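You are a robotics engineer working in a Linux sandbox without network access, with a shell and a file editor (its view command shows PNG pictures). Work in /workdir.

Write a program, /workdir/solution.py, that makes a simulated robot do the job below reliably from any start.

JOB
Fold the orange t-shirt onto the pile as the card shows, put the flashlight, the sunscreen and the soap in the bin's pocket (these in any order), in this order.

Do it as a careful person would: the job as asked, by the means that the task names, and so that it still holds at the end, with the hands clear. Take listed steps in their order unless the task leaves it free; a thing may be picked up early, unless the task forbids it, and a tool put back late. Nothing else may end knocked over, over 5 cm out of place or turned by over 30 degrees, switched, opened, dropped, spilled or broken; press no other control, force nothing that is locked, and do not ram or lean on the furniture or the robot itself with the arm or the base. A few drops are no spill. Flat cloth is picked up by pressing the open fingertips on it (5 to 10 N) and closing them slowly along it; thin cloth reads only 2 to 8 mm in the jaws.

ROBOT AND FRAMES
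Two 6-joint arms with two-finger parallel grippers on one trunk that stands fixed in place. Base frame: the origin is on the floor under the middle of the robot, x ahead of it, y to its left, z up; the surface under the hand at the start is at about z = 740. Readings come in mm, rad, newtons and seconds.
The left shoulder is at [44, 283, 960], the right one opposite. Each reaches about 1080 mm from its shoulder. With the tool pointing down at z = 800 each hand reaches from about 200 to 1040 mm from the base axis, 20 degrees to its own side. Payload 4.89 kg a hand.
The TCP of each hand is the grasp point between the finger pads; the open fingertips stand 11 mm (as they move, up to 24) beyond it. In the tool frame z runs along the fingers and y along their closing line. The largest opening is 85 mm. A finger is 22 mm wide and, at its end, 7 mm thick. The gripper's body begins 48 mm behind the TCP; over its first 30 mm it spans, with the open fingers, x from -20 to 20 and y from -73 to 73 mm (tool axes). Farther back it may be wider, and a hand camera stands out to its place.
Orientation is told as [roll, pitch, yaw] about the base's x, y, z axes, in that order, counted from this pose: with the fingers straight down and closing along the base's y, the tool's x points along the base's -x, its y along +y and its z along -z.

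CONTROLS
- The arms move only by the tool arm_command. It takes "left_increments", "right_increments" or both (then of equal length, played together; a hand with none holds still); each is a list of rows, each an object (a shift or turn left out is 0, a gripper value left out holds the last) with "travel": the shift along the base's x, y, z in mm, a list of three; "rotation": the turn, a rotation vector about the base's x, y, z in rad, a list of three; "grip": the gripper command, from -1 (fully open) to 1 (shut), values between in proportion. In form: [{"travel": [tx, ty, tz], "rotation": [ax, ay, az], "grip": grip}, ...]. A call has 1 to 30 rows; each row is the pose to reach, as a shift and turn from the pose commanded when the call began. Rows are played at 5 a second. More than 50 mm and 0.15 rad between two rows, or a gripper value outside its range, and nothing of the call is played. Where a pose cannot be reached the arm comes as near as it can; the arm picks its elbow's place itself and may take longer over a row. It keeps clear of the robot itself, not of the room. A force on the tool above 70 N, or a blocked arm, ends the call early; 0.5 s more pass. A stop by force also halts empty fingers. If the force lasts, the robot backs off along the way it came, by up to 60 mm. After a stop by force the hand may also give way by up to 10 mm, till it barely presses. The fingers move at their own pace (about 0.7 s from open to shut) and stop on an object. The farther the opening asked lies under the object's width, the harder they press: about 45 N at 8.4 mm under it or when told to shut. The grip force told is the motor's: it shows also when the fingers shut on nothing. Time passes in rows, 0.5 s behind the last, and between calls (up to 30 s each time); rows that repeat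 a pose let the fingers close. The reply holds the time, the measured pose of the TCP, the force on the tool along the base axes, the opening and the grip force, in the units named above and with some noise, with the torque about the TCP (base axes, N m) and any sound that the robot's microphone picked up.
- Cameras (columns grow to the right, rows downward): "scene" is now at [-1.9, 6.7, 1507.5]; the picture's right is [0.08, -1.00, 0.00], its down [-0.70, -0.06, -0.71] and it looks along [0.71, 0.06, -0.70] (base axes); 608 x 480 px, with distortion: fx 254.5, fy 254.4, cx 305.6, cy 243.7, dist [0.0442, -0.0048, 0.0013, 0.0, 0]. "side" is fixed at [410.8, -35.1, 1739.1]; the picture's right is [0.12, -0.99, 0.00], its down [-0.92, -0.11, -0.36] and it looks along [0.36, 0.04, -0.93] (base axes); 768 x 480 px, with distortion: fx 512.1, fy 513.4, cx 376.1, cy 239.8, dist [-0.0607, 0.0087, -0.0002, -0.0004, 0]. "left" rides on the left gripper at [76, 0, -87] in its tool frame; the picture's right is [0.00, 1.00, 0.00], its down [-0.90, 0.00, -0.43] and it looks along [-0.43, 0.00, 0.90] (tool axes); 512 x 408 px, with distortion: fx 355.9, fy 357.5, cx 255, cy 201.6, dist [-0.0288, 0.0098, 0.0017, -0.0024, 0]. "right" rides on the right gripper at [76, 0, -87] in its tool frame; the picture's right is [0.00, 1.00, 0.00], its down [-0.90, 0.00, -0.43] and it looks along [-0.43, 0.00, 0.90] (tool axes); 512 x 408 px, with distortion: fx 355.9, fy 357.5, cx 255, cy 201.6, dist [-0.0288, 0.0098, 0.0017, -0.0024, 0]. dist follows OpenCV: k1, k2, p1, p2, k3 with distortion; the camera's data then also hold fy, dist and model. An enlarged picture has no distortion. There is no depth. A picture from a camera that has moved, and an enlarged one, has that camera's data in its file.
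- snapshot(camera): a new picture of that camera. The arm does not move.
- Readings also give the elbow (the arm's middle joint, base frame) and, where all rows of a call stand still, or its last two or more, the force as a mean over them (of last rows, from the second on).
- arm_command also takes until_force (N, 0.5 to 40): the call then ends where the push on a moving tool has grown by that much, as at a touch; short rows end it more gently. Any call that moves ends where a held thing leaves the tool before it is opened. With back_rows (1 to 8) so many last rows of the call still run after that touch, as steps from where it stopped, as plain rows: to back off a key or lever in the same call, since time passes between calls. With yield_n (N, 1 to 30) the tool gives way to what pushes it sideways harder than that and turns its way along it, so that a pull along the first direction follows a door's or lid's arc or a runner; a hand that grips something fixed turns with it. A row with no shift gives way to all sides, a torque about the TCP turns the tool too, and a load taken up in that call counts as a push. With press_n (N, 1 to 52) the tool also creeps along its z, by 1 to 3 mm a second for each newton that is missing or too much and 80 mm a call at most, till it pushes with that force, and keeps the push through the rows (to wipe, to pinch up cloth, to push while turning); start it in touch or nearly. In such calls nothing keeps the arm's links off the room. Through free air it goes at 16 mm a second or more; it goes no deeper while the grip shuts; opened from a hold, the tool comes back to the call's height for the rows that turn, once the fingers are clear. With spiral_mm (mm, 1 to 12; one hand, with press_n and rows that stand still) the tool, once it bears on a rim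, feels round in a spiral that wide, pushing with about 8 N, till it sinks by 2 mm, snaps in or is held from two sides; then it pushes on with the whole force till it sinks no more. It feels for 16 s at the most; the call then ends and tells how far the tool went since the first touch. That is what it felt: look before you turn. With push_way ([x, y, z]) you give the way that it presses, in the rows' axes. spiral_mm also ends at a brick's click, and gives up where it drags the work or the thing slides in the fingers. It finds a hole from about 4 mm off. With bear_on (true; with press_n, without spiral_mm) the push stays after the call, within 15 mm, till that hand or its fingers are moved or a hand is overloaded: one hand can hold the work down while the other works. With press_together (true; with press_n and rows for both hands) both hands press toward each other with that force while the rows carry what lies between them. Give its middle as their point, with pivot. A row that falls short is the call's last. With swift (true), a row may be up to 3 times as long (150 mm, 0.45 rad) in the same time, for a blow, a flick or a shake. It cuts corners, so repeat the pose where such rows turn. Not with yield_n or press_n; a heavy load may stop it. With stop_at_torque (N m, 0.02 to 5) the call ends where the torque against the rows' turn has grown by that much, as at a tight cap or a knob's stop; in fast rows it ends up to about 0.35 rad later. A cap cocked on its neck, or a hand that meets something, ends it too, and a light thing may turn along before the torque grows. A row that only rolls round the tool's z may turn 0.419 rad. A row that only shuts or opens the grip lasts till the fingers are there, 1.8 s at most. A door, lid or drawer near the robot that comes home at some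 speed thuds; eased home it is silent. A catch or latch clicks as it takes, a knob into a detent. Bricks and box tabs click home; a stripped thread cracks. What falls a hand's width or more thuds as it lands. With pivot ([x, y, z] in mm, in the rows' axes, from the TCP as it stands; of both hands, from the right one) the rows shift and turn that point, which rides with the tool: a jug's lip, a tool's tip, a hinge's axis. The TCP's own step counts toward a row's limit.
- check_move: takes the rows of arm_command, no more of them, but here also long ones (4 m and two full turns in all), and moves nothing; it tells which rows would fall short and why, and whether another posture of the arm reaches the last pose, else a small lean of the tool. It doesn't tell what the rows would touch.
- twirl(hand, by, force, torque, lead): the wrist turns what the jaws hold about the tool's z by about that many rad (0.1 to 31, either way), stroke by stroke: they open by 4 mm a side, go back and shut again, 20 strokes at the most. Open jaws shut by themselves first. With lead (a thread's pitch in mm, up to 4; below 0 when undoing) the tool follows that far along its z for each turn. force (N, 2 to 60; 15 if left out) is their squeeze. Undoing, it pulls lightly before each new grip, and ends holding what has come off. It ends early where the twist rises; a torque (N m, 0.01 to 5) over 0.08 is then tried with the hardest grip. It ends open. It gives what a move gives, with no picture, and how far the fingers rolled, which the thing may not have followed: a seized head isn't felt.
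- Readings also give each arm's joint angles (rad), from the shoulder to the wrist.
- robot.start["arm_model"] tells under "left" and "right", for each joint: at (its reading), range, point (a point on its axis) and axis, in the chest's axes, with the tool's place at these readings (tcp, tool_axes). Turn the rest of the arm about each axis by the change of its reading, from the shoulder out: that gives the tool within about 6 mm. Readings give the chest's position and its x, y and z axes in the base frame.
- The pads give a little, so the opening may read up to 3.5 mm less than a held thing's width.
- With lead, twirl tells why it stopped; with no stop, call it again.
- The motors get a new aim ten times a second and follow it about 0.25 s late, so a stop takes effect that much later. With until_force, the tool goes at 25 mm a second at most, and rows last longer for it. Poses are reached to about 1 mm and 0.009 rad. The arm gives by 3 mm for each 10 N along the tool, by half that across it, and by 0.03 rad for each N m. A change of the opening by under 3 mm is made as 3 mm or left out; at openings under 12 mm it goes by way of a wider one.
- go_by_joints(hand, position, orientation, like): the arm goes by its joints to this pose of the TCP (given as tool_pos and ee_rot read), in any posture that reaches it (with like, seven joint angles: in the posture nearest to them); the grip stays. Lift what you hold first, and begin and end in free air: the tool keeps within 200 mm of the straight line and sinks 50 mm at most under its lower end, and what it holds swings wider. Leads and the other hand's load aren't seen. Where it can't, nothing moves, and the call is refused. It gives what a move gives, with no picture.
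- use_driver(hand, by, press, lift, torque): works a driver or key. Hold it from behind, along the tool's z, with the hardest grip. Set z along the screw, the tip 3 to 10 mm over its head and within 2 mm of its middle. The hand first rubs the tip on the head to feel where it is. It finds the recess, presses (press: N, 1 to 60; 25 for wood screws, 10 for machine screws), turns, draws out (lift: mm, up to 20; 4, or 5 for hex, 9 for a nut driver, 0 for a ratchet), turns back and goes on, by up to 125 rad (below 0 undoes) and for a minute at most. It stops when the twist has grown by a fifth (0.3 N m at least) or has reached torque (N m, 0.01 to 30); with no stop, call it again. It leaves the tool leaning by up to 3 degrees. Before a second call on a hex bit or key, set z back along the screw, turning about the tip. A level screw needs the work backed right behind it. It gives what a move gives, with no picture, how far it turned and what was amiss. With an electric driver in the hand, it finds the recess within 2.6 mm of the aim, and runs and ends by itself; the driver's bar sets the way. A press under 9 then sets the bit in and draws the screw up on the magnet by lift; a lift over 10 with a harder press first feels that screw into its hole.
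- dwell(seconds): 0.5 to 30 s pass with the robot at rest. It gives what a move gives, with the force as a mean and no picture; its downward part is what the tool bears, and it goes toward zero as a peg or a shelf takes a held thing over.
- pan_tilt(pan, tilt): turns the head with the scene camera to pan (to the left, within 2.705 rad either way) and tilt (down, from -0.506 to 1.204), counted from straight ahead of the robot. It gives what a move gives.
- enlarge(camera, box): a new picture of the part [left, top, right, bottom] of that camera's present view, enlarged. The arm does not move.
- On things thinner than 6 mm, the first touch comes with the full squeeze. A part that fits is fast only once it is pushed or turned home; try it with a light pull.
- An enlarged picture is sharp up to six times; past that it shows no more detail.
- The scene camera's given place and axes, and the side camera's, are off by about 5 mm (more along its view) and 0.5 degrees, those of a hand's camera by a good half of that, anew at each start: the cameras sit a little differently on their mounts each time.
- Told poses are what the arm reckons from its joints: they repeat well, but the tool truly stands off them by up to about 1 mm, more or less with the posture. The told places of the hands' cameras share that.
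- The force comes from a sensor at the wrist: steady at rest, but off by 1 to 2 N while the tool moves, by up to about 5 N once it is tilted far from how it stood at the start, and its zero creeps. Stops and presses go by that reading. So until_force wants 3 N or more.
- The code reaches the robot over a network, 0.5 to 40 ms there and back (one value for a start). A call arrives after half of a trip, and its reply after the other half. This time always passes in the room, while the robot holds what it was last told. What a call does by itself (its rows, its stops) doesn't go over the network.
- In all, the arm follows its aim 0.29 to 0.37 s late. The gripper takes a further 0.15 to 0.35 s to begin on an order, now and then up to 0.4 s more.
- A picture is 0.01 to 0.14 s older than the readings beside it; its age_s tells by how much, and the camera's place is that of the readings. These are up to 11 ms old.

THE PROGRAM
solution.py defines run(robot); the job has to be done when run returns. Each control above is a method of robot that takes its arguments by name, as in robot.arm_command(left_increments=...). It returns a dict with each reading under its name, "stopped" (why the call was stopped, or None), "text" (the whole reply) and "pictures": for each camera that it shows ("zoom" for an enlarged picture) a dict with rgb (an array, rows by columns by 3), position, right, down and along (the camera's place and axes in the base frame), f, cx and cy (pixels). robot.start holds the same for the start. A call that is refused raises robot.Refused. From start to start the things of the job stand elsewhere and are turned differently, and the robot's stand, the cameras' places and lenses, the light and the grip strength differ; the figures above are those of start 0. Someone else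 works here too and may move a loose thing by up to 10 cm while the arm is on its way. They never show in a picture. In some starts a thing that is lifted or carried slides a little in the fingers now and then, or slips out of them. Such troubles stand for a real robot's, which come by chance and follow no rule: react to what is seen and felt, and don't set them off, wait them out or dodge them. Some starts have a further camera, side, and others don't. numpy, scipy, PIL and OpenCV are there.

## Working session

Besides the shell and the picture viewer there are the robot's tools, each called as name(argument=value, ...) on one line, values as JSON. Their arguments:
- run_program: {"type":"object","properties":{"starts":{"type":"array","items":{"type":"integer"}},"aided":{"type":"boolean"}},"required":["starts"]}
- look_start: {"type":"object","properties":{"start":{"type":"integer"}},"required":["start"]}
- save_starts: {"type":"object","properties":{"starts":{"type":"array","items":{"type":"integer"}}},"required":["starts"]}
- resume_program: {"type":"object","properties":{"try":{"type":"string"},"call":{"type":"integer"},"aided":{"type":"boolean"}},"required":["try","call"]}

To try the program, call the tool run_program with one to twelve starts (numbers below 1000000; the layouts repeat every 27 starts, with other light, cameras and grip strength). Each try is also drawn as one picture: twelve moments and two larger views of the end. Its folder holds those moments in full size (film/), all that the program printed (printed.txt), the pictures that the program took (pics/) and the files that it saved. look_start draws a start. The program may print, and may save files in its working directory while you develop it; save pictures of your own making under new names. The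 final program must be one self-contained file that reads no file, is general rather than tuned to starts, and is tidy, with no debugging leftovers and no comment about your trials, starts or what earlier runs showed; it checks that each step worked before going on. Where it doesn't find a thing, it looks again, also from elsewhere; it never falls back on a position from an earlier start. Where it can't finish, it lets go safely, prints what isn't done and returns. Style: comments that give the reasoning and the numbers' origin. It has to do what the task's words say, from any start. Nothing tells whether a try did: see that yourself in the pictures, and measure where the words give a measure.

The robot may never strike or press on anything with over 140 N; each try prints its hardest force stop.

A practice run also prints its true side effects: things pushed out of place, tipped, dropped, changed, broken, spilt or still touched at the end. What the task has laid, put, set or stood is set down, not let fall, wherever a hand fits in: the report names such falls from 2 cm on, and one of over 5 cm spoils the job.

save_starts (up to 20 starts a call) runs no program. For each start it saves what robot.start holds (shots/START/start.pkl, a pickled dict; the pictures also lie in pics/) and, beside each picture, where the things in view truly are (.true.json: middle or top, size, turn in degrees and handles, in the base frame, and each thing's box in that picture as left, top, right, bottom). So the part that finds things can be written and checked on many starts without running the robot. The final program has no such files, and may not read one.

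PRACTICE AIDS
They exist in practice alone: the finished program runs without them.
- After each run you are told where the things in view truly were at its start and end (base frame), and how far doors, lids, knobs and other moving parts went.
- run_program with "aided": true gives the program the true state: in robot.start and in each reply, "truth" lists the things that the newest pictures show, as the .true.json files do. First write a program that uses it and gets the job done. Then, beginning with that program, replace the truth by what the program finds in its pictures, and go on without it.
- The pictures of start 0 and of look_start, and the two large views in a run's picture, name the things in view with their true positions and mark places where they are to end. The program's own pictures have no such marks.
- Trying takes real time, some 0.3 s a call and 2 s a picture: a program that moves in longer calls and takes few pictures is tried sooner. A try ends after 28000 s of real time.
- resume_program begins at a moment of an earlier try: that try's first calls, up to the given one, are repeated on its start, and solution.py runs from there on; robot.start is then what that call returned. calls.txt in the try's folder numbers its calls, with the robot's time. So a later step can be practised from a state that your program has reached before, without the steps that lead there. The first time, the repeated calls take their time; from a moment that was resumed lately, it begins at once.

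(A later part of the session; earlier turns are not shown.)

View /workdir/view/a.png

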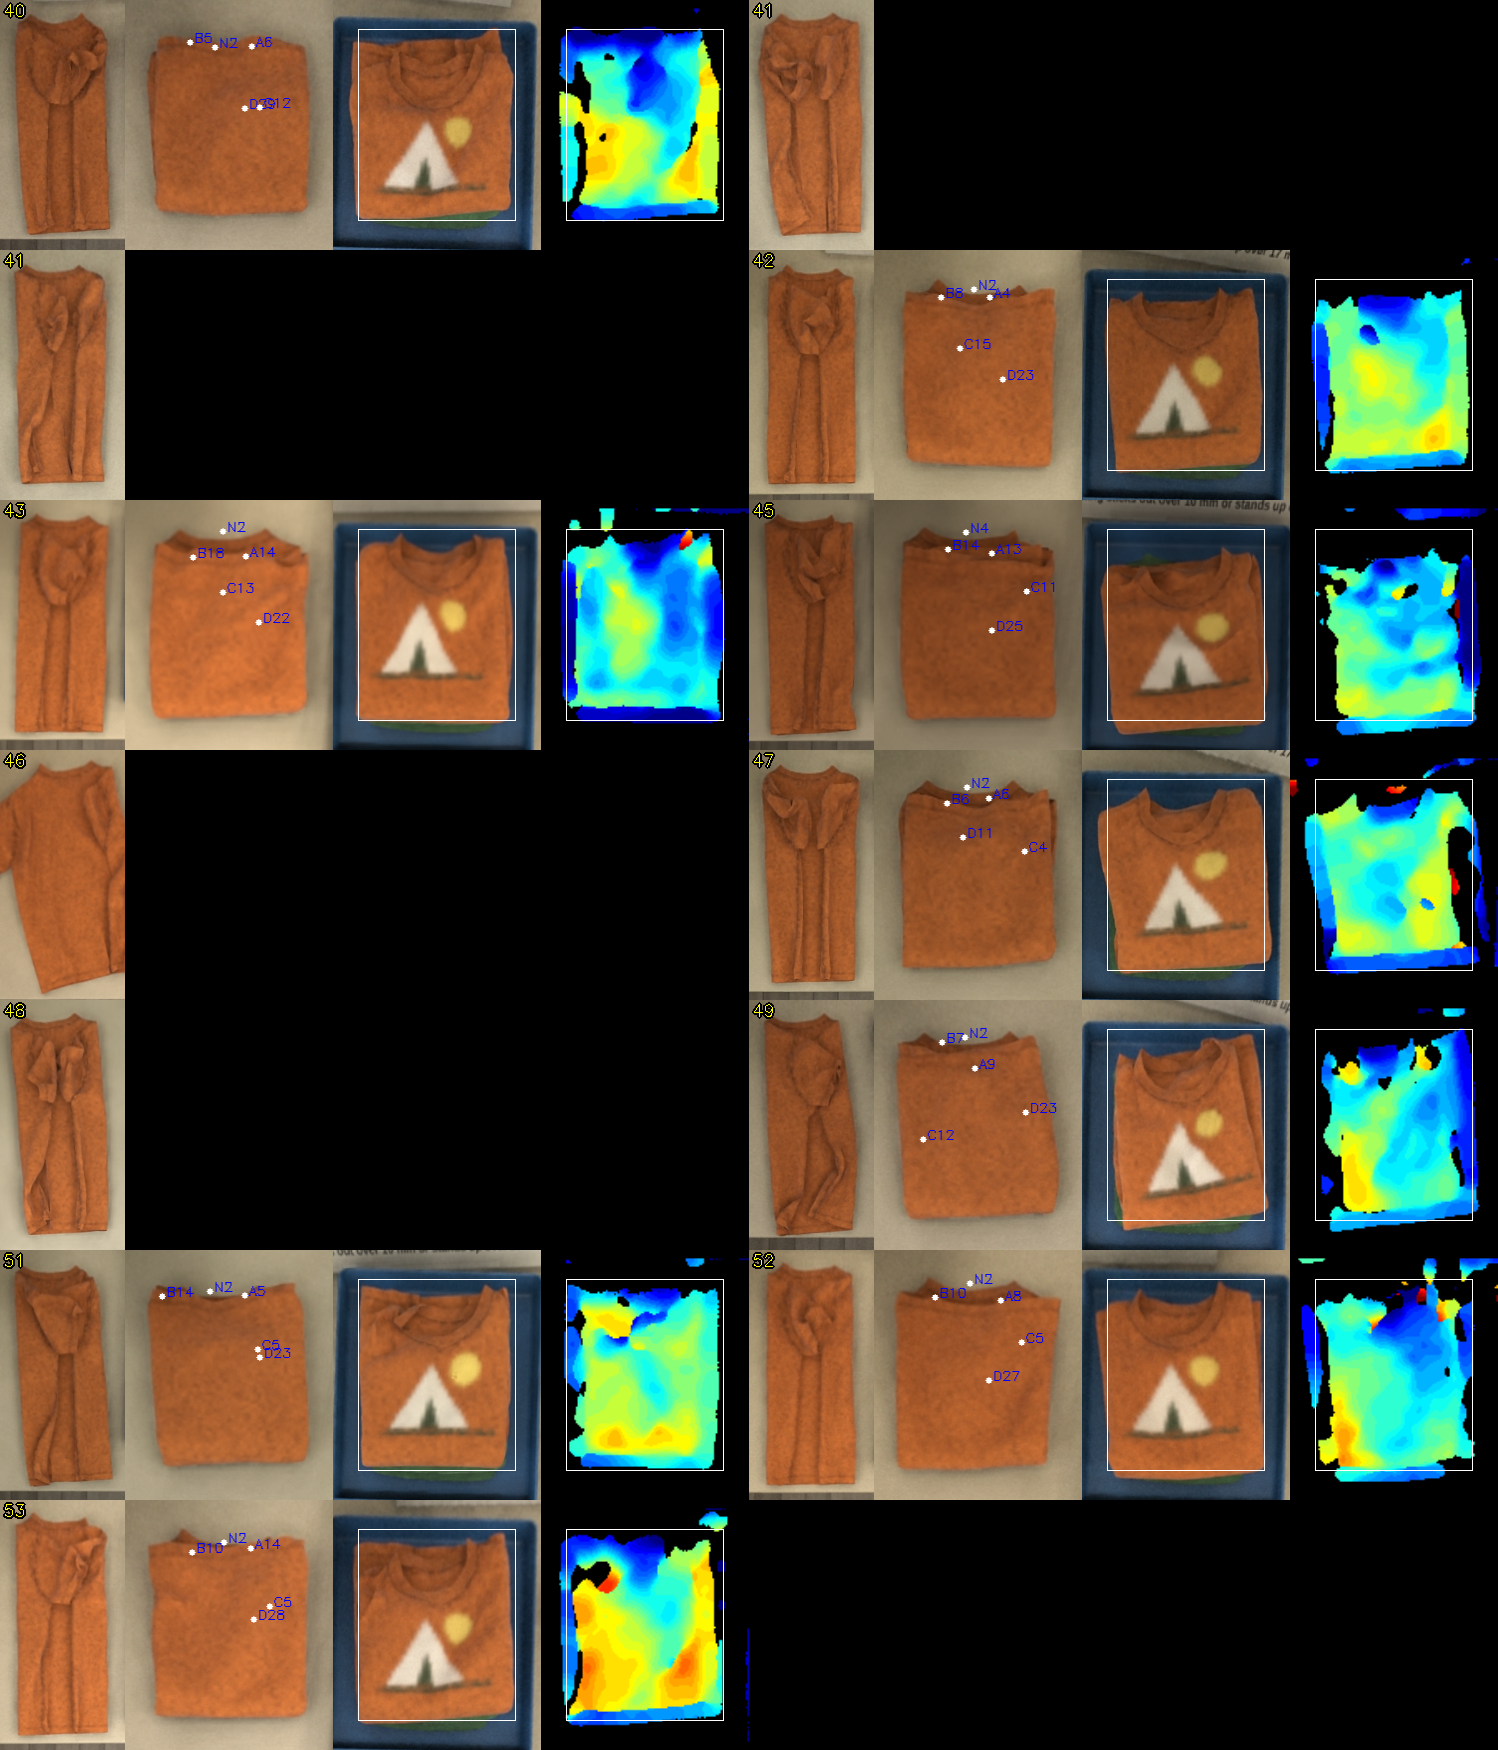

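```bash
cd /workdir; ls; ls dev; wc -l dev/p*.py; ls runs | tail -15
```

```text
__pycache__
dev
pics
runs
shots
solution.py
start0
view
cal.py
devutil.py
dry.py
e1.py
e10.py
e11.py
e12.py
e13.py
e14.py
e2.py
e3.py
e4.py
e5.py
e6.py
e7.py
e8.py
e9.py
ed.py
ev.py
ev2.py
ev3.py
feas.py
fin.py
fin2.py
fin3.py
flat.py
geo.py
hd.py
hooks.py
it0.py
it1.py
it2.py
it3.py
it4.py
it5.py
layouts.py
lib7.py
mock.py
mock2.py
mont.py
old
p1_base.py
p2_vision.py
p3_work.py
p4_shirt.py
p5_items.py
p6_run.py
pl.py
runs.py
seq.py
sh.py
sheet.py
sl.py
st.py
t1.py
t2.py
t3.py
t_fit.py
tm.py
tr.sh
tw.py
x.sh
xlib.py
zooms.py
  411 dev/p1_base.py
  332 dev/p2_vision.py
  267 dev/p3_work.py
  453 dev/p4_shirt.py
  176 dev/p5_items.py
   19 dev/p6_run.py
   12 dev/pl.py
 1670 total
021_start5
021_start6
021_start7
022_start40
022_start41
022_start42
022_start43
022_start45
022_start46
022_start47
022_start48
022_start49
022_start51
022_start52
022_start53
```

```bash
cd /workdir/dev; cat p1_base.py
```

```text
import itertools

import numpy as np
import cv2
from scipy import ndimage, optimize
from scipy.spatial.transform import Rotation

HANDS = ("left", "right")
OTHER = {"left": "right", "right": "left"}
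SIDE = {"left": 1.0, "right": -1.0}


class Trouble(Exception):
    """A step did not work out; the caller may try it anew."""


def vec(*v):
    return np.array(v, float)


def unit(v):
    v = np.asarray(v, float)
    return v / max(np.linalg.norm(v), 1e-9)


def heading(a):
    return vec(np.cos(a), np.sin(a))


def angle(v):
    return float(np.arctan2(v[1], v[0]))


def perp(v):
    return vec(-v[1], v[0])


def wrap(a, period=2 * np.pi):
    return (a + period / 2) % period - period / 2


def dist(a, b):
    return float(np.linalg.norm(np.asarray(a, float) - b))


def turn2(a):
    return np.array([[np.cos(a), -np.sin(a)], [np.sin(a), np.cos(a)]])


def turn3(a):
    return Rotation.from_rotvec([0, 0, a]).as_matrix()


# ----------------------------------------------------------------------------------------------
# Arms. All places are in the table's frame: x from its front edge inward, y to the left, z up
# from its top.
# ----------------------------------------------------------------------------------------------

TOOL_DOWN = np.diag([-1.0, 1.0, -1.0])
TIP = 24.0                        # the shut fingertips stand this far beyond the TCP
FAST, BRISK = 600.0, 400.0        # mm/s for an empty hand, and for one that carries the shirt
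CAMERA = vec(76, 0, -87)          # the hand camera, in the tool's frame


def tip_length(opening):
    """The fingertips swing on 57 mm links: 24 mm beyond the TCP when shut, 11 mm when open."""
    return TIP - 57.0 + np.sqrt(57.0 ** 2 - (opening / 2 - 6.0) ** 2)


class Pose:
    """Where the shut fingertips are, the yaw of the hand, and its lean: a level vector towards
    where the fingers point, as long as their angle from the vertical. At yaw 0 the jaws close
    along y and the camera is on the -x side."""

    def __init__(self, at, yaw=0.0, lean=(0.0, 0.0)):
        self.at, self.yaw, self.lean = np.array(at, float), float(yaw), np.array(lean, float)

    @property
    def axes(self):
        return Rotation.from_rotvec([self.lean[1], -self.lean[0], 0]).as_matrix() @ turn3(self.yaw) @ TOOL_DOWN

    @property
    def tcp(self):
        return self.at - TIP * self.axes[:, 2]

    def hull(self, opening):
        """Points on the fingers, which thicken from 7 mm at the tip to the body's 73 mm from the
        middle when open, on the wrist behind them, and on the camera."""
        tip = tip_length(opening)
        fingers = [(x, side * (opening / 2 + out), z) for x in (-12, 12) for side in (-1, 1)
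                   for out, z in ((0, tip), (8, tip), (12, tip - 22), (22, tip - 40), (31, -48))]
        wrist = [(*(42 * heading(a)), -78) for a in np.arange(8) * np.pi / 4]
        camera = [(x, y, z) for x in (55, 80, 105) for y in (-25, 0, 25) for z in (-110, -65)]
        return self.tcp + np.array(fingers + wrist + camera) @ self.axes.T

    def moved(self, dx=0.0, dy=0.0, dz=0.0):
        return Pose(self.at + (dx, dy, dz), self.yaw, self.lean)

    def to(self, xy=None, z=None):
        return Pose([*(self.at[:2] if xy is None else xy[:2]), self.at[2] if z is None else z], self.yaw, self.lean)

    def towards(self, other, s):
        return Pose(self.at + s * (other.at - self.at), self.yaw + s * (other.yaw - self.yaw),
                    self.lean + s * (other.lean - self.lean))

    @staticmethod
    def of(tcp, axes, near_yaw):
        z = axes[:, 2]
        lean = unit(z[:2]) * np.arccos(np.clip(-z[2], -1, 1))
        upright = Rotation.from_rotvec([-lean[1], lean[0], 0]).as_matrix() @ axes @ TOOL_DOWN
        return Pose(tcp + TIP * z, near_yaw + wrap(angle(upright[:, 0]) - near_yaw), lean)


class Arms:
    """Moves the hands along lists of poses and knows what they can reach."""

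    # From robot.start["arm_model"]: upper arm plus forearm 817 mm, the wrist 134 mm to the inner
    # side and 100 mm on, the TCP 242 mm from the wrist, the wrist's first joint within 4.76 rad
    # and its last within 3.05 rad. The limits here keep a margin.
    UPPER, FOREARM, OFFSET, WRIST, TOOL = 425.0, 392.0, 134.0, 100.0, 242.0
    STRETCH, BEND, ROLL = 803.0, 4.68, 2.9
    TRUNK = 200.0         # a low forearm has to end this far ahead of the arm's foot to clear the trunk
    HOUSING = 70.0        # radius of the wrist's housings, with 10 mm to spare
    # The table as a flight of steps, each given by its upper front left corner: its top, the bin
    # with the pile, and the things to the right of the bin.
    STEPS = ((0, 2000, 0), (0, 0, 46), (20, -290, 96))

    def __init__(self, robot):
        self.robot = robot
        self.reply = robot.start
        self.origin, self.yaw = vec(0, 0, 740), 0.0
        self.wall = np.inf
        self.aim = {}
        self.set_frame(self.origin, 0.0)

    def set_frame(self, origin, yaw):
        self.origin, self.yaw, self.turn = np.array(origin, float), yaw, turn3(yaw)
        chest = np.array(self.robot.start["chest position"])
        self.foot = {h: self.from_base(chest + self.robot.start["arm_model"][h]["point"][0]) for h in HANDS}
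        self.ahead = self.turn.T @ vec(1, 0, 0)
        for hand in HANDS:
            self.aim[hand] = self.measured(hand)

    def from_base(self, p):
        return self.turn.T @ (np.asarray(p, float) - self.origin)

    def to_base(self, p):
        return self.turn @ np.asarray(p, float) + self.origin

    def measured(self, hand):
        axes = self.turn.T @ Rotation.from_euler("xyz", self.reply[hand + "_ee_rot"]).as_matrix() @ TOOL_DOWN
        tcp = self.from_base(self.reply[hand + "_tool_pos"])
        return Pose.of(tcp, axes, self.arm_plane(hand, tcp - self.TOOL * axes[:, 2]))

    def force(self, hand):
        return self.turn.T @ np.array(self.reply[hand + "_force"])

    def opening(self, hand):
        return self.reply[hand + "_grip_width"]

    def arm_plane(self, hand, wrist):
        """The heading of the upright plane in which the arm bends."""
        x, y = np.moveaxis(wrist[..., :2] - self.foot[hand][:2], -1, 0)
        return np.arctan2(y, x) + SIDE[hand] * np.arcsin(np.minimum(1.0, self.OFFSET / np.hypot(x, y)))

    def reaches(self, hand, at, yaw, lean):
        """Whether the arm reaches these poses, with its forearm clear of the trunk, of the wall on
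        the left and of what stands on the table. The arguments may be arrays of poses."""
        lean = np.asarray(lean, float)
        tilt = np.linalg.norm(lean, axis=-1, keepdims=True)
        along = np.concatenate([lean * np.sinc(tilt / np.pi), -np.cos(tilt)], -1)
        wrist = at - (self.TOOL + TIP) * along
        plane = self.arm_plane(hand, wrist)
        across = np.stack([-np.sin(plane), np.cos(plane), 0 * plane], -1)
        link = np.cross(along, across)
        square = np.linalg.norm(link, axis=-1)      # near 0 the wrist's first and last axes line up
        link = link / square[..., None]
        end = wrist - self.WRIST * link + SIDE[hand] * self.OFFSET * across
        arm = end - self.foot[hand]
        span = np.linalg.norm(arm, axis=-1)
        out = np.stack([np.cos(plane), np.sin(plane), 0 * plane], -1)
        forearm = np.arctan2((arm * out).sum(-1), arm[..., 2]) + np.arccos(np.clip(
            (self.FOREARM ** 2 + span ** 2 - self.UPPER ** 2) / (2 * self.FOREARM * span), -1, 1))
        bend = forearm + np.arctan2((along * out).sum(-1), -along[..., 2])
        # The link, set upright again with the hand, points where the last joint reads 0.
        zero = link[..., :2] + link[..., 2:] * along[..., :2] / (1 - along[..., 2:])
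        roll = yaw - plane - wrap(np.arctan2(zero[..., 1], zero[..., 0]) - plane)
        good = ((span > 230) & (span < self.STRETCH) & (np.abs(roll) < self.ROLL) & (square > 0.45) & (bend < self.BEND)
                & ((arm @ self.ahead > self.TRUNK) | (arm[..., 2] > 60))
                & (np.maximum(end[..., 1], wrist[..., 1]) + self.HOUSING + 15 < self.wall))
        forearm = np.sin(forearm)[..., None] * out + np.cos(forearm)[..., None] * vec(0, 0, 1)
        for back, radius in ((0, self.HOUSING), (120, 55), (240, 55)):
            for corner in self.STEPS:
                good &= np.linalg.norm(np.maximum((end - back * forearm - corner) * (-1, 1, 1), 0), axis=-1) > radius
        return good

    def balls(self, hand, pose):
        """The arm as a chain of balls: their middles and radii, with the room that the robot's own
        check leaves between its arms."""
        along, foot = pose.axes[:, 2], self.foot[hand]
        wrist = pose.tcp - self.TOOL * along
        across = vec(*perp(heading(self.arm_plane(hand, wrist))), 0)
        inner = -SIDE[hand] * self.OFFSET * across
        bend = wrist - self.WRIST * unit(np.cross(along, across))
        end = bend - inner
        span = dist(end, foot)
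        part = (self.UPPER ** 2 - self.FOREARM ** 2 + span ** 2) / (2 * span)
        elbow = foot + part * unit(end - foot) + np.sqrt(max(self.UPPER ** 2 - part ** 2, 0)) * np.cross(unit(end - foot), across)
        links = ((foot + inner, elbow + inner, 85), (elbow + inner, elbow, 85), (elbow, end, 68), (end, bend, 62),
                 (bend, wrist, 62), (wrist, pose.tcp - 60 * along, 60), (pose.tcp - 60 * along, pose.at, 30),
                 (pose.tcp - 87 * along, pose.tcp + pose.axes @ CAMERA, 40))
        return (np.concatenate([np.linspace(a, b, 9) for a, b, _ in links]), np.repeat([r for _, _, r in links], 9))

    def room(self, hand, pose, other=None):
        """The gap between this arm and the other one, which stands where it is unless told."""
        (a, ra), (b, rb) = self.balls(hand, pose), self.balls(OTHER[hand], other or self.aim[OTHER[hand]])
        return (np.linalg.norm(a[:, None] - b, axis=-1) - ra[:, None] - rb).min()

    def leaning(self, hand, at, yaw, most=1.2, least=0.0):
        """The pose at this place that leans least, or None if there is none."""
        at = np.asarray(at, float)
        out = angle(at - self.foot[hand]) + vec(0, 0.4, -0.4, 0.8, -0.8, 1.2, -1.2)
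        leans = (np.arange(least, most + 0.01, 0.04)[:, None, None] * heading(out).T).reshape(-1, 2)
        good = self.reaches(hand, at, yaw, leans)
        return Pose(at, yaw, leans[np.argmax(good)]) if good.any() else None

    def nearest(self, hand, at, yaw, most=1.2, least=0.0):
        """As leaning, but a place out of reach is drawn in towards the arm."""
        at = np.array(at, float)
        for _ in range(40):
            pose = self.leaning(hand, at, yaw, most, least)
            if pose:
                return pose
            at[:2] += 12 * unit(self.foot[hand][:2] - at[:2])
        raise Trouble("the %s arm cannot reach %s" % (hand, at.round()))

    def poses(self, places, yaws, leans, level=False):
        """Poses at these places and yaws, for one hand or both, that the arms reach without meeting,
        leaning as nearly as they can as asked; None if there are none. With level, a hand adds
        lean only about the line between its fingertips."""
        grid = np.arange(-1.4, 1.41, 0.1)
        free = np.stack(np.meshgrid(grid, grid), -1).reshape(-1, 2)
        options = []
        for hand, place in places.items():
            tried = leans[hand] + (np.arange(-0.85, 0.86, 0.05)[:, None] * heading(yaws[hand]) if level else free)
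            tried = tried[(np.linalg.norm(tried, axis=1) < (0.9 if level else 1.45))
                          & self.reaches(hand, place, yaws[hand], tried)]
            cost = np.sum((tried - leans[hand]) ** 2, axis=1)
            options.append([(cost[k], Pose(place, yaws[hand], tried[k])) for k in np.argsort(cost)[:40]])
        for choice in sorted(itertools.product(*options), key=lambda choice: sum(cost for cost, _ in choice))[:400]:
            poses = {hand: pose for hand, (_, pose) in zip(places, choice)}
            # Hands that come down on the table need room on the way there too.
            if len(poses) == 1 or all(self.room("left", poses["left"].moved(dz=a), poses["right"].moved(dz=b)) > 8
                                      for a, b in ((0, 0), (70, 0), (0, 70))[:3 if level else 1]):
                return poses
        return None

    def call(self, name, **args):
        try:
            reply = getattr(self.robot, name)(**args)
        except self.robot.Refused as refusal:
            raise Trouble("%s was refused: %s" % (name, refusal))
        if "left_tool_pos" in reply:
            self.reply = reply
        return reply

    def play(self, rows, **options):
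        """rows: hand -> list of (pose, opening or None), one for each fifth of a second."""
        for first in range(0, len(next(iter(rows.values()))), 30):
            args = {}
            for hand, steps in rows.items():
                start, out = self.aim[hand], []
                for pose, opening in steps[first:first + 30]:
                    row = {"travel": (self.turn @ (pose.tcp - start.tcp)).tolist(),
                           "rotation": (self.turn @ Rotation.from_matrix(pose.axes @ start.axes.T).as_rotvec()).tolist()}
                    if opening is not None:
                        row["grip"] = float(np.clip(1 - opening / 42.5, -1, 1))
                    out.append(row)
                args[hand + "_increments"] = out
            stopped = self.call("arm_command", **args, **options)["stopped"]
            # Rows count from the commanded pose, which is not told: carry it along, and take the
            # reading instead after a stop, a shortfall, or for a hand at rest and free.
            for hand in HANDS:
                now = self.measured(hand)
                if hand in rows:
                    self.aim[hand] = rows[hand][first:first + 30][-1][0]
                    if stopped or dist(now.at, self.aim[hand].at) > 25:
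                        self.aim[hand] = now
                elif np.linalg.norm(self.force(hand)) < 2:
                    self.aim[hand] = now
            if stopped:
                return stopped
        return None

    def rows(self, paths, speed):
        """The rows for these paths, and whether they have to be swift."""
        last = {h: self.aim[h] for h in paths}
        rows = {h: [] for h in paths}
        swift = False
        for k in range(max(len(p) for p in paths.values())):
            goal, count = {}, 1
            for hand, path in paths.items():
                point = path[min(k, len(path) - 1)]
                pose, opening, pace = (*point, speed)[:3] if isinstance(point, tuple) else (point, None, speed)
                goal[hand] = pose, opening
                spin = np.hypot(pose.yaw - last[hand].yaw, dist(pose.lean, last[hand].lean))
                # A plain row may go 50 mm and 0.15 rad, a swift one three times that.
                count = max(count, int(np.ceil((dist(pose.at, last[hand].at) + 12 * spin) / (pace / 5))),
                            int(np.ceil(spin / (0.13 if pace <= 225 else min(0.4, pace / 1500)))))
                swift = swift or pace > 225
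            for hand, (pose, opening) in goal.items():
                rows[hand] += [(last[hand].towards(pose, (i + 1) / count), opening) for i in range(count)]
                last[hand] = pose
        return rows, swift

    def move(self, paths, speed=225.0, **options):
        """paths: hand -> waypoints, each a pose or (pose, opening[, speed]); the waypoints of two
        hands are passed together. Speeds are in mm/s. Returns why it was stopped, if it was."""
        rows, swift = self.rows(paths, speed)
        return self.play(rows, **options, **({"swift": True} if swift else {}))

    def travel(self, paths):
        """Moves empty hands fast: together, or one after the other where the arms would meet."""
        def gap(stages):
            now, least = dict(self.aim), 0.0
            for stage in stages:
                for row in zip(*self.rows(stage, FAST)[0].values()):
                    now.update((hand, pose) for hand, (pose, _) in zip(stage, row))
                    least = min(least, self.room("left", now["left"], now["right"]))
            return least

        plans = [[paths]] + [[{h: paths[h]} for h in order if h in paths] for order in (HANDS, HANDS[::-1])]
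        for stage in max(plans, key=gap):
            stopped = self.move(stage, FAST)
            if stopped:
                raise Trouble("a move was stopped: %s" % stopped)

    def go(self, hand, *path, **options):
        return self.move({hand: path}, **options)

    def picture(self, camera):
        return View(self.call("snapshot", camera=camera)["pictures"][camera], self)

    def close_up(self, target):
        """Turns the head to this place and enlarges the middle of its picture."""
        head = self.robot.start["pictures"]["scene"]
        x, y, z = self.to_base(target) - head["position"]
        self.call("pan_tilt", pan=angle((x, y)), tilt=float(np.arctan2(-z, np.hypot(x, y))))
        box = (head["cx"], head["cy"]) * 2 + head["f"] * vec(-0.3, -0.26, 0.3, 0.26)
        return View(self.call("enlarge", camera="scene", box=[int(v) for v in box])["pictures"]["zoom"], self)


class View:
    """A picture and its camera, in the table's frame."""

    def __init__(self, shot, arms):
        self.rgb = np.ascontiguousarray(shot["rgb"])
        self.position = arms.from_base(shot["position"])
        self.axes = np.array([arms.turn.T @ np.asarray(shot[k], float) for k in ("right", "down", "along")])
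        self.lens = np.array([[shot["f"], 0, shot["cx"]], [0, shot.get("fy") or shot["f"], shot["cy"]], [0, 0, 1]])
        self.dist = np.zeros(5) if shot.get("dist") is None else np.asarray(shot["dist"], float)

    def project(self, points):
        x, y, z = np.moveaxis((np.asarray(points, float) - self.position) @ self.axes.T, -1, 0)
        x, y = x / np.maximum(z, 1), y / np.maximum(z, 1)
        k1, k2, p1, p2, k3 = self.dist
        r2 = np.minimum(x * x + y * y, 3.0)
        gain = 1 + r2 * (k1 + r2 * (k2 + r2 * k3))
        x, y = x * gain + 2 * p1 * x * y + p2 * (r2 + 2 * x * x), y * gain + p1 * (r2 + 2 * y * y) + 2 * p2 * x * y
        return np.stack([x, y], -1) * self.lens[[0, 1], [0, 1]] + self.lens[:2, 2]

    def sample(self, image, places, z):
        """What an image that lies over this picture shows at a grid of places, at the heights z."""
        pixels = self.project(np.dstack([places, np.broadcast_to(z, places.shape[:2])])).astype(np.float32)
        return cv2.remap(image.astype(np.float32), pixels[..., 0], pixels[..., 1], cv2.INTER_LINEAR)

    def rays(self, pixels):
        flat = cv2.undistortPoints(np.asarray(pixels, float).reshape(-1, 1, 2), self.lens, self.dist)[:, 0]
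        return np.column_stack([flat, np.ones(len(flat))]) @ self.axes

    def on_plane(self, pixels, z):
        rays = self.rays(pixels)
        return (self.position + rays * ((z - self.position[2]) / np.minimum(rays[:, 2:], -1e-3)))[:, :2]


class Plan:
    """A view redrawn as seen from straight above, for things at height z. Rows run along x and
    columns along y."""

    def __init__(self, view, low, high, z=0.0, step=2.0):
        self.low, self.step = np.array(low, float), step
        x, y = np.meshgrid(np.arange(low[0], high[0], step), np.arange(low[1], high[1], step), indexing="ij")
        self.xy = np.stack([x, y], -1)
        self.pixels = view.project(np.stack([x, y, np.full_like(x, z)], -1)).astype(np.float32)
        self.rgb = self.sample(view.rgb)
        self.seen = self.sample(np.full(view.rgb.shape[:2], 255, np.uint8)) == 255

    def sample(self, image):
        return cv2.remap(image, self.pixels[..., 0], self.pixels[..., 1], cv2.INTER_LINEAR)

    def at(self, image, points, order=1):
        index = (np.asarray(points, float) - self.low) / self.step
        return ndimage.map_coordinates(image.astype(np.float32), np.moveaxis(index, -1, 0), order=order, mode="nearest")

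    def outline(self, mask):
        """The outline of the mask's largest part, anticlockwise seen from above."""
        found = cv2.findContours(mask.astype(np.uint8), cv2.RETR_EXTERNAL, cv2.CHAIN_APPROX_NONE)[0]
        points = max(found, key=cv2.contourArea)[:, 0, ::-1] * self.step + self.low
        return points if cv2.contourArea(points.astype(np.float32), True) > 0 else points[::-1]
```

```bash
cd /workdir/dev; cat p2_vision.py
```

```text
# ----------------------------------------------------------------------------------------------
# Seeing
# ----------------------------------------------------------------------------------------------

TABLE_TINT = vec(0.08, -0.19)     # log(red / green) and log(blue / green) of the table top
TABLE_WIDTH = 1235.0              # its left edge stands at a wall
BIN = vec(400.0, 265.0)           # length and width at the rim
PILE = vec(229.0, 189.0)          # length and width of the folded shirts in it
RIM, PILE_TOP = 36.0, 46.0


class Tints:
    """Colours as log ratios to green. They hardly change with shade, and the camera's cast is
    taken out by way of the table, which then reads 0, 0."""

    def __init__(self, rgb, blur=0.8):
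        light = np.log(cv2.GaussianBlur(rgb.astype(np.float32), (0, 0), blur) + 4)
        self.light = light[..., 1]
        red, blue = light[..., 0] - self.light, light[..., 2] - self.light
        top = (np.hypot(red - TABLE_TINT[0], blue - TABLE_TINT[1]) < 0.12) & (self.light > 4.4)
        cast = (np.median(red[top]), np.median(blue[top])) if top.sum() > 200 else TABLE_TINT
        self.red, self.blue = red - cast[0], blue - cast[1]
        self.table_light = np.median(self.light[top]) if top.sum() > 200 else 5.1

    # Thresholds lie about half way between the table and the thing: the shirt reads (0.48, -0.36),
    # the pile (-0.35, -0.19) and the bin (-0.53, 0.50).
    @property
    def orange(self):
        return (self.red > 0.24) & (self.blue < 0.02) & (self.red - self.blue > 0.36)

    @property
    def green(self):
        return (self.red < -0.18) & (self.blue < 0.1)

    @property
    def bin_blue(self):
        return (self.red < -0.25) & (self.blue > 0.25)


def opened(mask, size=3):
    return cv2.morphologyEx(mask.astype(np.uint8), cv2.MORPH_OPEN, np.ones((size, size), np.uint8)) > 0


def closed(mask, size):
    disc = cv2.getStructuringElement(cv2.MORPH_ELLIPSE, (size, size))
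    return cv2.morphologyEx(mask.astype(np.uint8), cv2.MORPH_CLOSE, disc) > 0


def largest(mask):
    labels, count = ndimage.label(mask)
    return labels == 1 + np.argmax(np.bincount(labels.ravel())[1:]) if count else mask


class Box:
    """A rectangle: its middle, the heading of its length, and its length and width."""

    def __init__(self, middle, yaw=0.0, size=(0, 0)):
        self.middle, self.yaw, self.size = np.array(middle, float), float(yaw), np.array(size, float)

    @staticmethod
    def around(points, near_yaw=0.0):
        middle, size, degrees = cv2.minAreaRect(np.asarray(points, np.float32))
        yaw = near_yaw + wrap(np.radians(degrees) - near_yaw, np.pi / 2)
        return Box(middle, yaw, size if abs(np.cos(yaw - np.radians(degrees))) > 0.5 else size[::-1])

    def towards(self, other, s):
        return Box(self.middle + s * (other.middle - self.middle), self.yaw + s * (other.yaw - self.yaw))

    def local(self, points):
        return (np.asarray(points, float)[..., :2] - self.middle) @ turn2(self.yaw)

    def place(self, points):
        return self.middle + np.asarray(points, float) @ turn2(self.yaw).T

    @property
    def corners(self):
        return self.place(np.array([[-1, -1], [1, -1], [1, 1], [-1, 1]]) * self.size / 2)

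    def clearance(self, points):
        """How far the points lie outside; negative inside."""
        over = np.abs(self.local(points)) - self.size / 2
        return np.linalg.norm(np.maximum(over, 0), axis=-1) + np.minimum(over.max(-1), 0)


def find_pile(view, low=(0, -450), high=(600, 150)):
    """The outline of the green pile, or None. Seen from aslant, the outline has its near part low
    down and its far part, which tapers, half way up: 16 mm above the table on average."""
    plan = Plan(view, low, high, 16.0)
    mask = largest(opened(plan.sample(Tints(view.rgb).green.astype(np.float32)) > 0.5, 5))
    return plan.outline(mask) if mask.sum() * plan.step ** 2 > 15000 else None


def find_bin(view, pile_middle):
    """The rim of the bin that the pile lies in, or None unless it is seen whole."""
    plan = Plan(view, pile_middle - 330, pile_middle + 330, RIM)
    tints = Tints(view.rgb)
    mask = largest(opened(plan.sample((tints.bin_blue | tints.green).astype(np.float32)) > 0.5))
    if not mask.any():
        return None
    box = Box.around(plan.outline(mask))
    # On a side that faces the camera, the outline is the wall's foot and not its rim.
    camera, sides = box.local(view.position), np.outer((-1, 1), box.size / 2)
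    sides += ((camera - sides) * sides > 0) * (sides - camera) * RIM / (view.position[2] - RIM)
    return Box(box.place(sides.mean(0)), box.yaw, BIN) if np.all(np.abs(sides[1] - sides[0] - BIN) < 25) else None


def fold_setback(view, pile):
    """How far the orange shirt's fold lies behind the near edge of the pile, seen from the front.
    Where it hangs down so far that it hides the pile's foot, -25 is returned."""
    tints, edges = Tints(view.rgb), []
    grid = pile.place(np.dstack(np.meshgrid(np.arange(-190.0, 0), np.arange(-60.0, 61))))
    for colour, z in ((tints.orange, PILE_TOP), (tints.green, 4.0)):
        mask = opened(view.sample(colour, grid, z) > 0.5)
        edges.append(np.where(mask.any(1), mask.argmax(1), np.nan))
    if np.isnan(edges[0]).mean() > 0.5:
        raise Trouble("the shirt is not on the pile")
    return -25.0 if np.isnan(edges[0] - edges[1]).mean() > 0.5 else np.nanmedian(edges[0] - edges[1])


def hanging_fold(view, pile, x):
    """For the folded shirt hanging over the pile's front, at x in the pile's frame: how far it is to
    the left of the pile, and the slope at which its fold rises to the left."""
    tints, middles = Tints(view.rgb), []
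    along, across = np.meshgrid(np.arange(160.0), np.arange(-140.0, 141))
    for colour, ahead, z in ((tints.green, along - 170, 25.0), (tints.orange, x + 0 * along, along + 90)):
        mask = largest(opened(view.sample(colour, pile.place(np.dstack([ahead, across])), z) > 0.5, 5))
        if mask.sum() < 5000:
            return 0.0, 0.0
        # The corners are round, so the sides count from 30 mm behind the edge, and the edge for 130 mm.
        sides = mask[:, int(np.median(mask[mask.any(1)].argmax(1))) + 30:][:, :30]
        middles.append(np.median(sides.argmax(0) - sides[::-1].argmax(0)) / 2)
    edge = np.abs(across[:, 0] - middles[1]) < 65
    return middles[1] - middles[0], np.polyfit(across[edge, 0], mask[edge].argmax(1), 1)[0]


def relief(views, pile):
    """The heights of what lies on the pile, in a 2 mm grid: at each place, the level at which these
    views show the same grain. Places where they agree at no level are left out."""
    grid = pile.place(np.dstack(np.meshgrid(np.arange(-100, 91, 2.0), np.arange(-80, 81, 2.0))))
    lights = [np.log(view.rgb[..., :2].mean(-1, np.float32) + 4) for view in views]
    grains = [ndimage.gaussian_filter(light, 0.8) - ndimage.gaussian_filter(light, 6) for light in lights]

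    def likeness(a, b):
        ab, aa, bb = (ndimage.gaussian_filter(product, 5) for product in (a * b, a * a, b * b))
        return ab / np.sqrt(aa * bb + 1e-9)

    levels = np.arange(0, 75, 1.5)
    scores = np.array([np.mean([likeness(*pair) for pair in itertools.combinations(
        [view.sample(grain, grid, PILE_TOP + z) for view, grain in zip(views, grains)], 2)], 0) for z in levels])
    return levels[scores.argmax(0)][scores.max(0) > min(0.6, np.median(scores.max(0)))]


def find_edge(view, point, yaws, gaps, span):
    """A table edge: the line with a heading out of yaws, a distance out of gaps short of the point,
    where the dark floor gives way to the bright top most clearly. span is the part of the line that
    is looked at. Returns the heading across the edge, the distance and the mean step in brightness."""
    fine = gaps[1] - gaps[0]
    plan = Plan(view, point - 300 * fine, point + 300 * fine, 0.0, fine)
    tints = Tints(view.rgb)
    light, seen = plan.sample(tints.light), ndimage.binary_erosion(plan.seen, iterations=3)
    top = plan.sample((np.hypot(tints.red, tints.blue) < 0.12).astype(np.float32))
    along = np.arange(span[0], span[1], 10.0)
    best = (0.0, 0.0, 0.0)
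    for yaw in yaws:
        line = point - gaps[:, None, None] * heading(yaw) + along[:, None] * perp(heading(yaw))
        inner, outer = line + 2 * fine * heading(yaw), line - 2 * fine * heading(yaw)
        step = np.clip(plan.at(light, inner) - plan.at(light, outer), 0, 1.5) * plan.at(top, inner)
        score = (step * plan.at(seen, outer, 0)).mean(1)
        if score.max() > best[2]:
            best = (yaw, gaps[np.argmax(score)], score.max())
    return best


# The shirt lying flat, measured in a picture of it: along from the middle of its hem, and across.
LENGTH, NECK, HALF_BODY = 441.0, 428.0, 152.0
HALF_SHIRT = [(0, HALF_BODY), (257, HALF_BODY), (243, 195), (333, 245), (396, 128), (LENGTH, 49), (NECK, 0)]
# Points on its outline, without the sleeves, which lie as they fall.
SEAMS = np.concatenate([np.linspace(a, b, int(dist(a, b) / 12) + 2) * (1, side)
                        for line in ([(0, 0), (0, HALF_BODY), (227, HALF_BODY)], [(NECK, 0), (LENGTH, 49), (410, 100)])
                        for a, b in zip(line, line[1:]) for side in (1, -1)])


class Cloth:
    """The orange shirt as one view shows it, taken to lie at height z."""

    def __init__(self, view, z=3.0):
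        self.plan = Plan(view, (-160, -460), (600, 720), z)
        orange = largest(closed(opened(self.plan.sample(Tints(view.rgb).orange.astype(np.float32)) > 0.5), 5))
        self.mask = ndimage.binary_fill_holes(orange)
        self.area = self.mask.sum() * self.plan.step ** 2
        if self.area < 4000:
            raise Trouble("the shirt is not in view")
        # The print on the chest leaves holes of some 3000 mm2 in the orange.
        self.print = self.plan.xy[self.mask & ~orange]
        self.print_shows = len(self.print) * self.plan.step ** 2 > 900
        self.points = self.plan.xy[self.mask]
        self.outline = self.plan.outline(self.mask)
        self.whole = bool(self.plan.seen[ndimage.binary_dilation(self.mask, iterations=2)].all())

    def inner(self, margin):
        """Its points that lie this far from its outline, or those that lie farthest from it."""
        depth = self.plan.step * ndimage.distance_transform_edt(self.mask)
        return self.plan.xy[depth >= min(margin, depth.max())]

    def tip(self, score, reach=35.0):
        """The point of the outline that scores best, and the direction from it into the cloth."""
        ring = np.roll(self.outline, -int(np.argmax(score)), 0)
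        far = np.linalg.norm(ring - ring[0], axis=1) > reach
        ahead, behind = ring[np.argmax(far)] - ring[0], ring[::-1][np.argmax(far[::-1])] - ring[0]
        return ring[0], heading(angle(ahead) + (angle(behind) - angle(ahead)) % (2 * np.pi) / 2)

    def edge(self, frame, way, at, band=8.0):
        """How far the cloth reaches in a direction (one of the frame's axes, either way), at this
        place on the frame's other axis."""
        local = frame.local(self.outline)
        near = np.abs(local[:, int(way[0] != 0)] - at) < band
        return (local[near] @ way).max() if near.any() else -np.inf

    def lie(self):
        """Roughly how a shirt lies that is nearly open, whichever way it points: the frame of the flat
        shirt that covers it best. None if less than three quarters of its 138000 mm2 show."""
        if self.area < 104000:
            return None
        flat, zero = np.zeros((800, 800), np.uint8), vec(180, 400)
        cv2.fillPoly(flat, [(zero + np.multiply(HALF_SHIRT + [(0, 0)], (1, side)))[:, ::-1].astype(np.int32) for side in (1, -1)], 1)
        outside = np.minimum(ndimage.distance_transform_edt(1 - flat), 40)
        points = self.points[::len(self.points) // 400]
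        middles = np.array(list(itertools.product(np.arange(150, 331, 10), np.arange(-80, 81, 10))))
        fits = []
        for yaw in np.arange(-24, 24) * np.pi / 24:
            frame = Box(points.mean(0), yaw)
            index = (frame.local(points) + middles[:, None] + zero).astype(int).clip(0, 799)
            cost = outside[index[..., 0], index[..., 1]].mean(1)
            fits.append((cost.min(), Box(frame.place(-middles[np.argmin(cost)]), yaw)))
        return min(fits, key=lambda fit: fit[0])[1]

    def body(self, yaws, right=HALF_BODY, start=0.0):
        """Fits the flat shirt's outline, beginning at each of these headings. Its right side may be
        folded in to a smaller half width, and what lies short of start out of view. Returns its frame,
        from the hem's middle towards the collar, and how far each point of SEAMS lies inside."""
        seams = np.maximum(SEAMS[SEAMS[:, 0] >= start], (0, -right))
        depth = self.plan.step * (ndimage.distance_transform_edt(self.mask) - ndimage.distance_transform_edt(~self.mask))

        def misfit(p):
            return self.plan.at(depth, Box(p[:2], p[2] / 200).place(seams))

        def slopes(p):
            return np.column_stack([(misfit(p + step) - misfit(p - step)) / 4 for step in 2 * np.eye(3)])

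        fits = [optimize.least_squares(misfit, [*(self.points.mean(0) - (230 + start / 2) * heading(yaw)), 200 * yaw],
                                       slopes, loss="cauchy", f_scale=8) for yaw in yaws]
        best = min(fits, key=lambda fit: fit.cost).x
        return Box(best[:2], wrap(best[2] / 200)), misfit(best)


# The small things: the size of the coloured body, its length first, and how far its long edges are
# rounded off. The sunscreen's white cap, 22 mm across, makes it 94 mm long.
BODIES = {"sunscreen": ((71, 44, 26), 4), "soap": ((84, 52, 28), 2), "flashlight": ((90, 30, 30), 9)}
CAP = np.array([(*(11 * heading(a)), z) for a in np.arange(12) * np.pi / 6 for z in (71, 94)])


class Thing(Box):
    """A small thing's footprint, its height, and the part of its picture that these explain."""

    def __init__(self, name, middle, yaw, size, height, match=1.0):
        super().__init__(middle, yaw, size)
        self.name, self.height, self.match = name, height, match


def thing_outline(view, name, pile):
    """The outline of the thing's colour, as cast on the table from the camera, or None. It is
    sought from the bin rightwards, but not on the pile, where the shirt's print has such colours."""
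    tints = Tints(view.rgb)
    # The soap reads (0.35, 0.70), the sunscreen (0.14, -0.7 to -1.2) and the flashlight (1.45, -0.13).
    mask = {"soap": (tints.red > 0.14) & (tints.blue > 0.33),
            "sunscreen": (tints.blue < -0.36) & (tints.red > -0.05) & (tints.red < 0.3),
            "flashlight": (tints.red + tints.blue > 0.45) & (np.abs(tints.blue + 0.2) < 0.3)}[name]
    parts = []
    for contour in cv2.findContours(opened(mask).astype(np.uint8), cv2.RETR_EXTERNAL, cv2.CHAIN_APPROX_SIMPLE)[0]:
        outline = view.on_plane(contour[:, 0], 0.0).astype(np.float32)
        x, y = outline.mean(0)
        if -100 < x < 650 and -800 < y < 10 and pile.clearance(view.on_plane(contour[:, 0], 70.0).mean(0)) > 0:
            parts.append(outline)
    main = max(parts, key=cv2.contourArea, default=None)
    if main is None or cv2.contourArea(main) < 300:
        return None
    if name != "flashlight":
        return main
    # A black grip parts its red head from its red tail.
    return cv2.convexHull(np.concatenate([part for part in parts if dist(part.mean(0), main.mean(0)) < 85]))[:, 0]


def find_thing(view, name, pile):
    """Draws the thing lying on each of its faces and turned every way, and returns what covers its
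    outline best; None if it is not in view."""
    outline = thing_outline(view, name, pile)
    if outline is None:
        return None
    camera, low = view.position, outline.min(0) - 60

    def drawn(shape, *hiding):
        image = np.zeros((np.ptp(outline, axis=0).astype(int) + 120)[::-1], np.uint8)
        for points in (shape, *hiding):
            cv2.fillPoly(image, [np.round(8 * (points - low)).astype(np.int32)], int(points is shape), shift=3)
        moments = cv2.moments(image)
        return image, vec(moments["m10"], moments["m01"]) / max(moments["m00"], 1)

    def cast(box, corners):
        points = camera[:2] + (box.place(corners[:, :2]) - camera[:2]) * camera[2] / (camera[2] - corners[:, 2:])
        return cv2.convexHull(points.astype(np.float32))[:, 0]

    seen, middle = drawn(outline)
    size, round_by = BODIES[name]
    fits = []
    for order in ((0, 1, 2), (1, 2, 0), (0, 2, 1)):
        length, width, height = np.take(size, order)
        capped = name == "sunscreen" and order[2] == 0
        box, blur = Box(middle + low), 0.0
        for box.yaw in np.radians(np.arange(0, 180, 3)):
            for _ in range(2 if box.yaw else 6):
                body = np.array([np.multiply(signs, (np.subtract(size, cut) / 2 + blur)) for signs in
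                                 itertools.product((-1, 1), repeat=3) for cut in ((0, 2 * round_by, 0), (0, 0, 2 * round_by))])
                image, found = drawn(cast(box, body[:, order] + (0, 0, height / 2)), *[cast(box, CAP)] * capped)
                box.middle = box.middle + (middle - found) * (1 - height / 2 / camera[2])
                # Blur makes a strong colour spread, by up to 2 mm.
                blur = np.clip(blur + 8 * (1 - image.sum() / seen.sum()), -1, 2)
            # Lying down, the sunscreen may have its cap at either end.
            footprint = (length + 46 * (name == "sunscreen" and not capped), width)
            fits.append(Thing(name, box.middle, box.yaw, footprint, 94 if capped else height,
                              np.sum(image & seen) / np.sum(image | seen)))
    # The way in which it stands as a rule gets the benefit of the doubt.
    return max(fits, key=lambda thing: thing.match + 0.08 * (thing.height in (94, size[2] * (name != "sunscreen"))))
```

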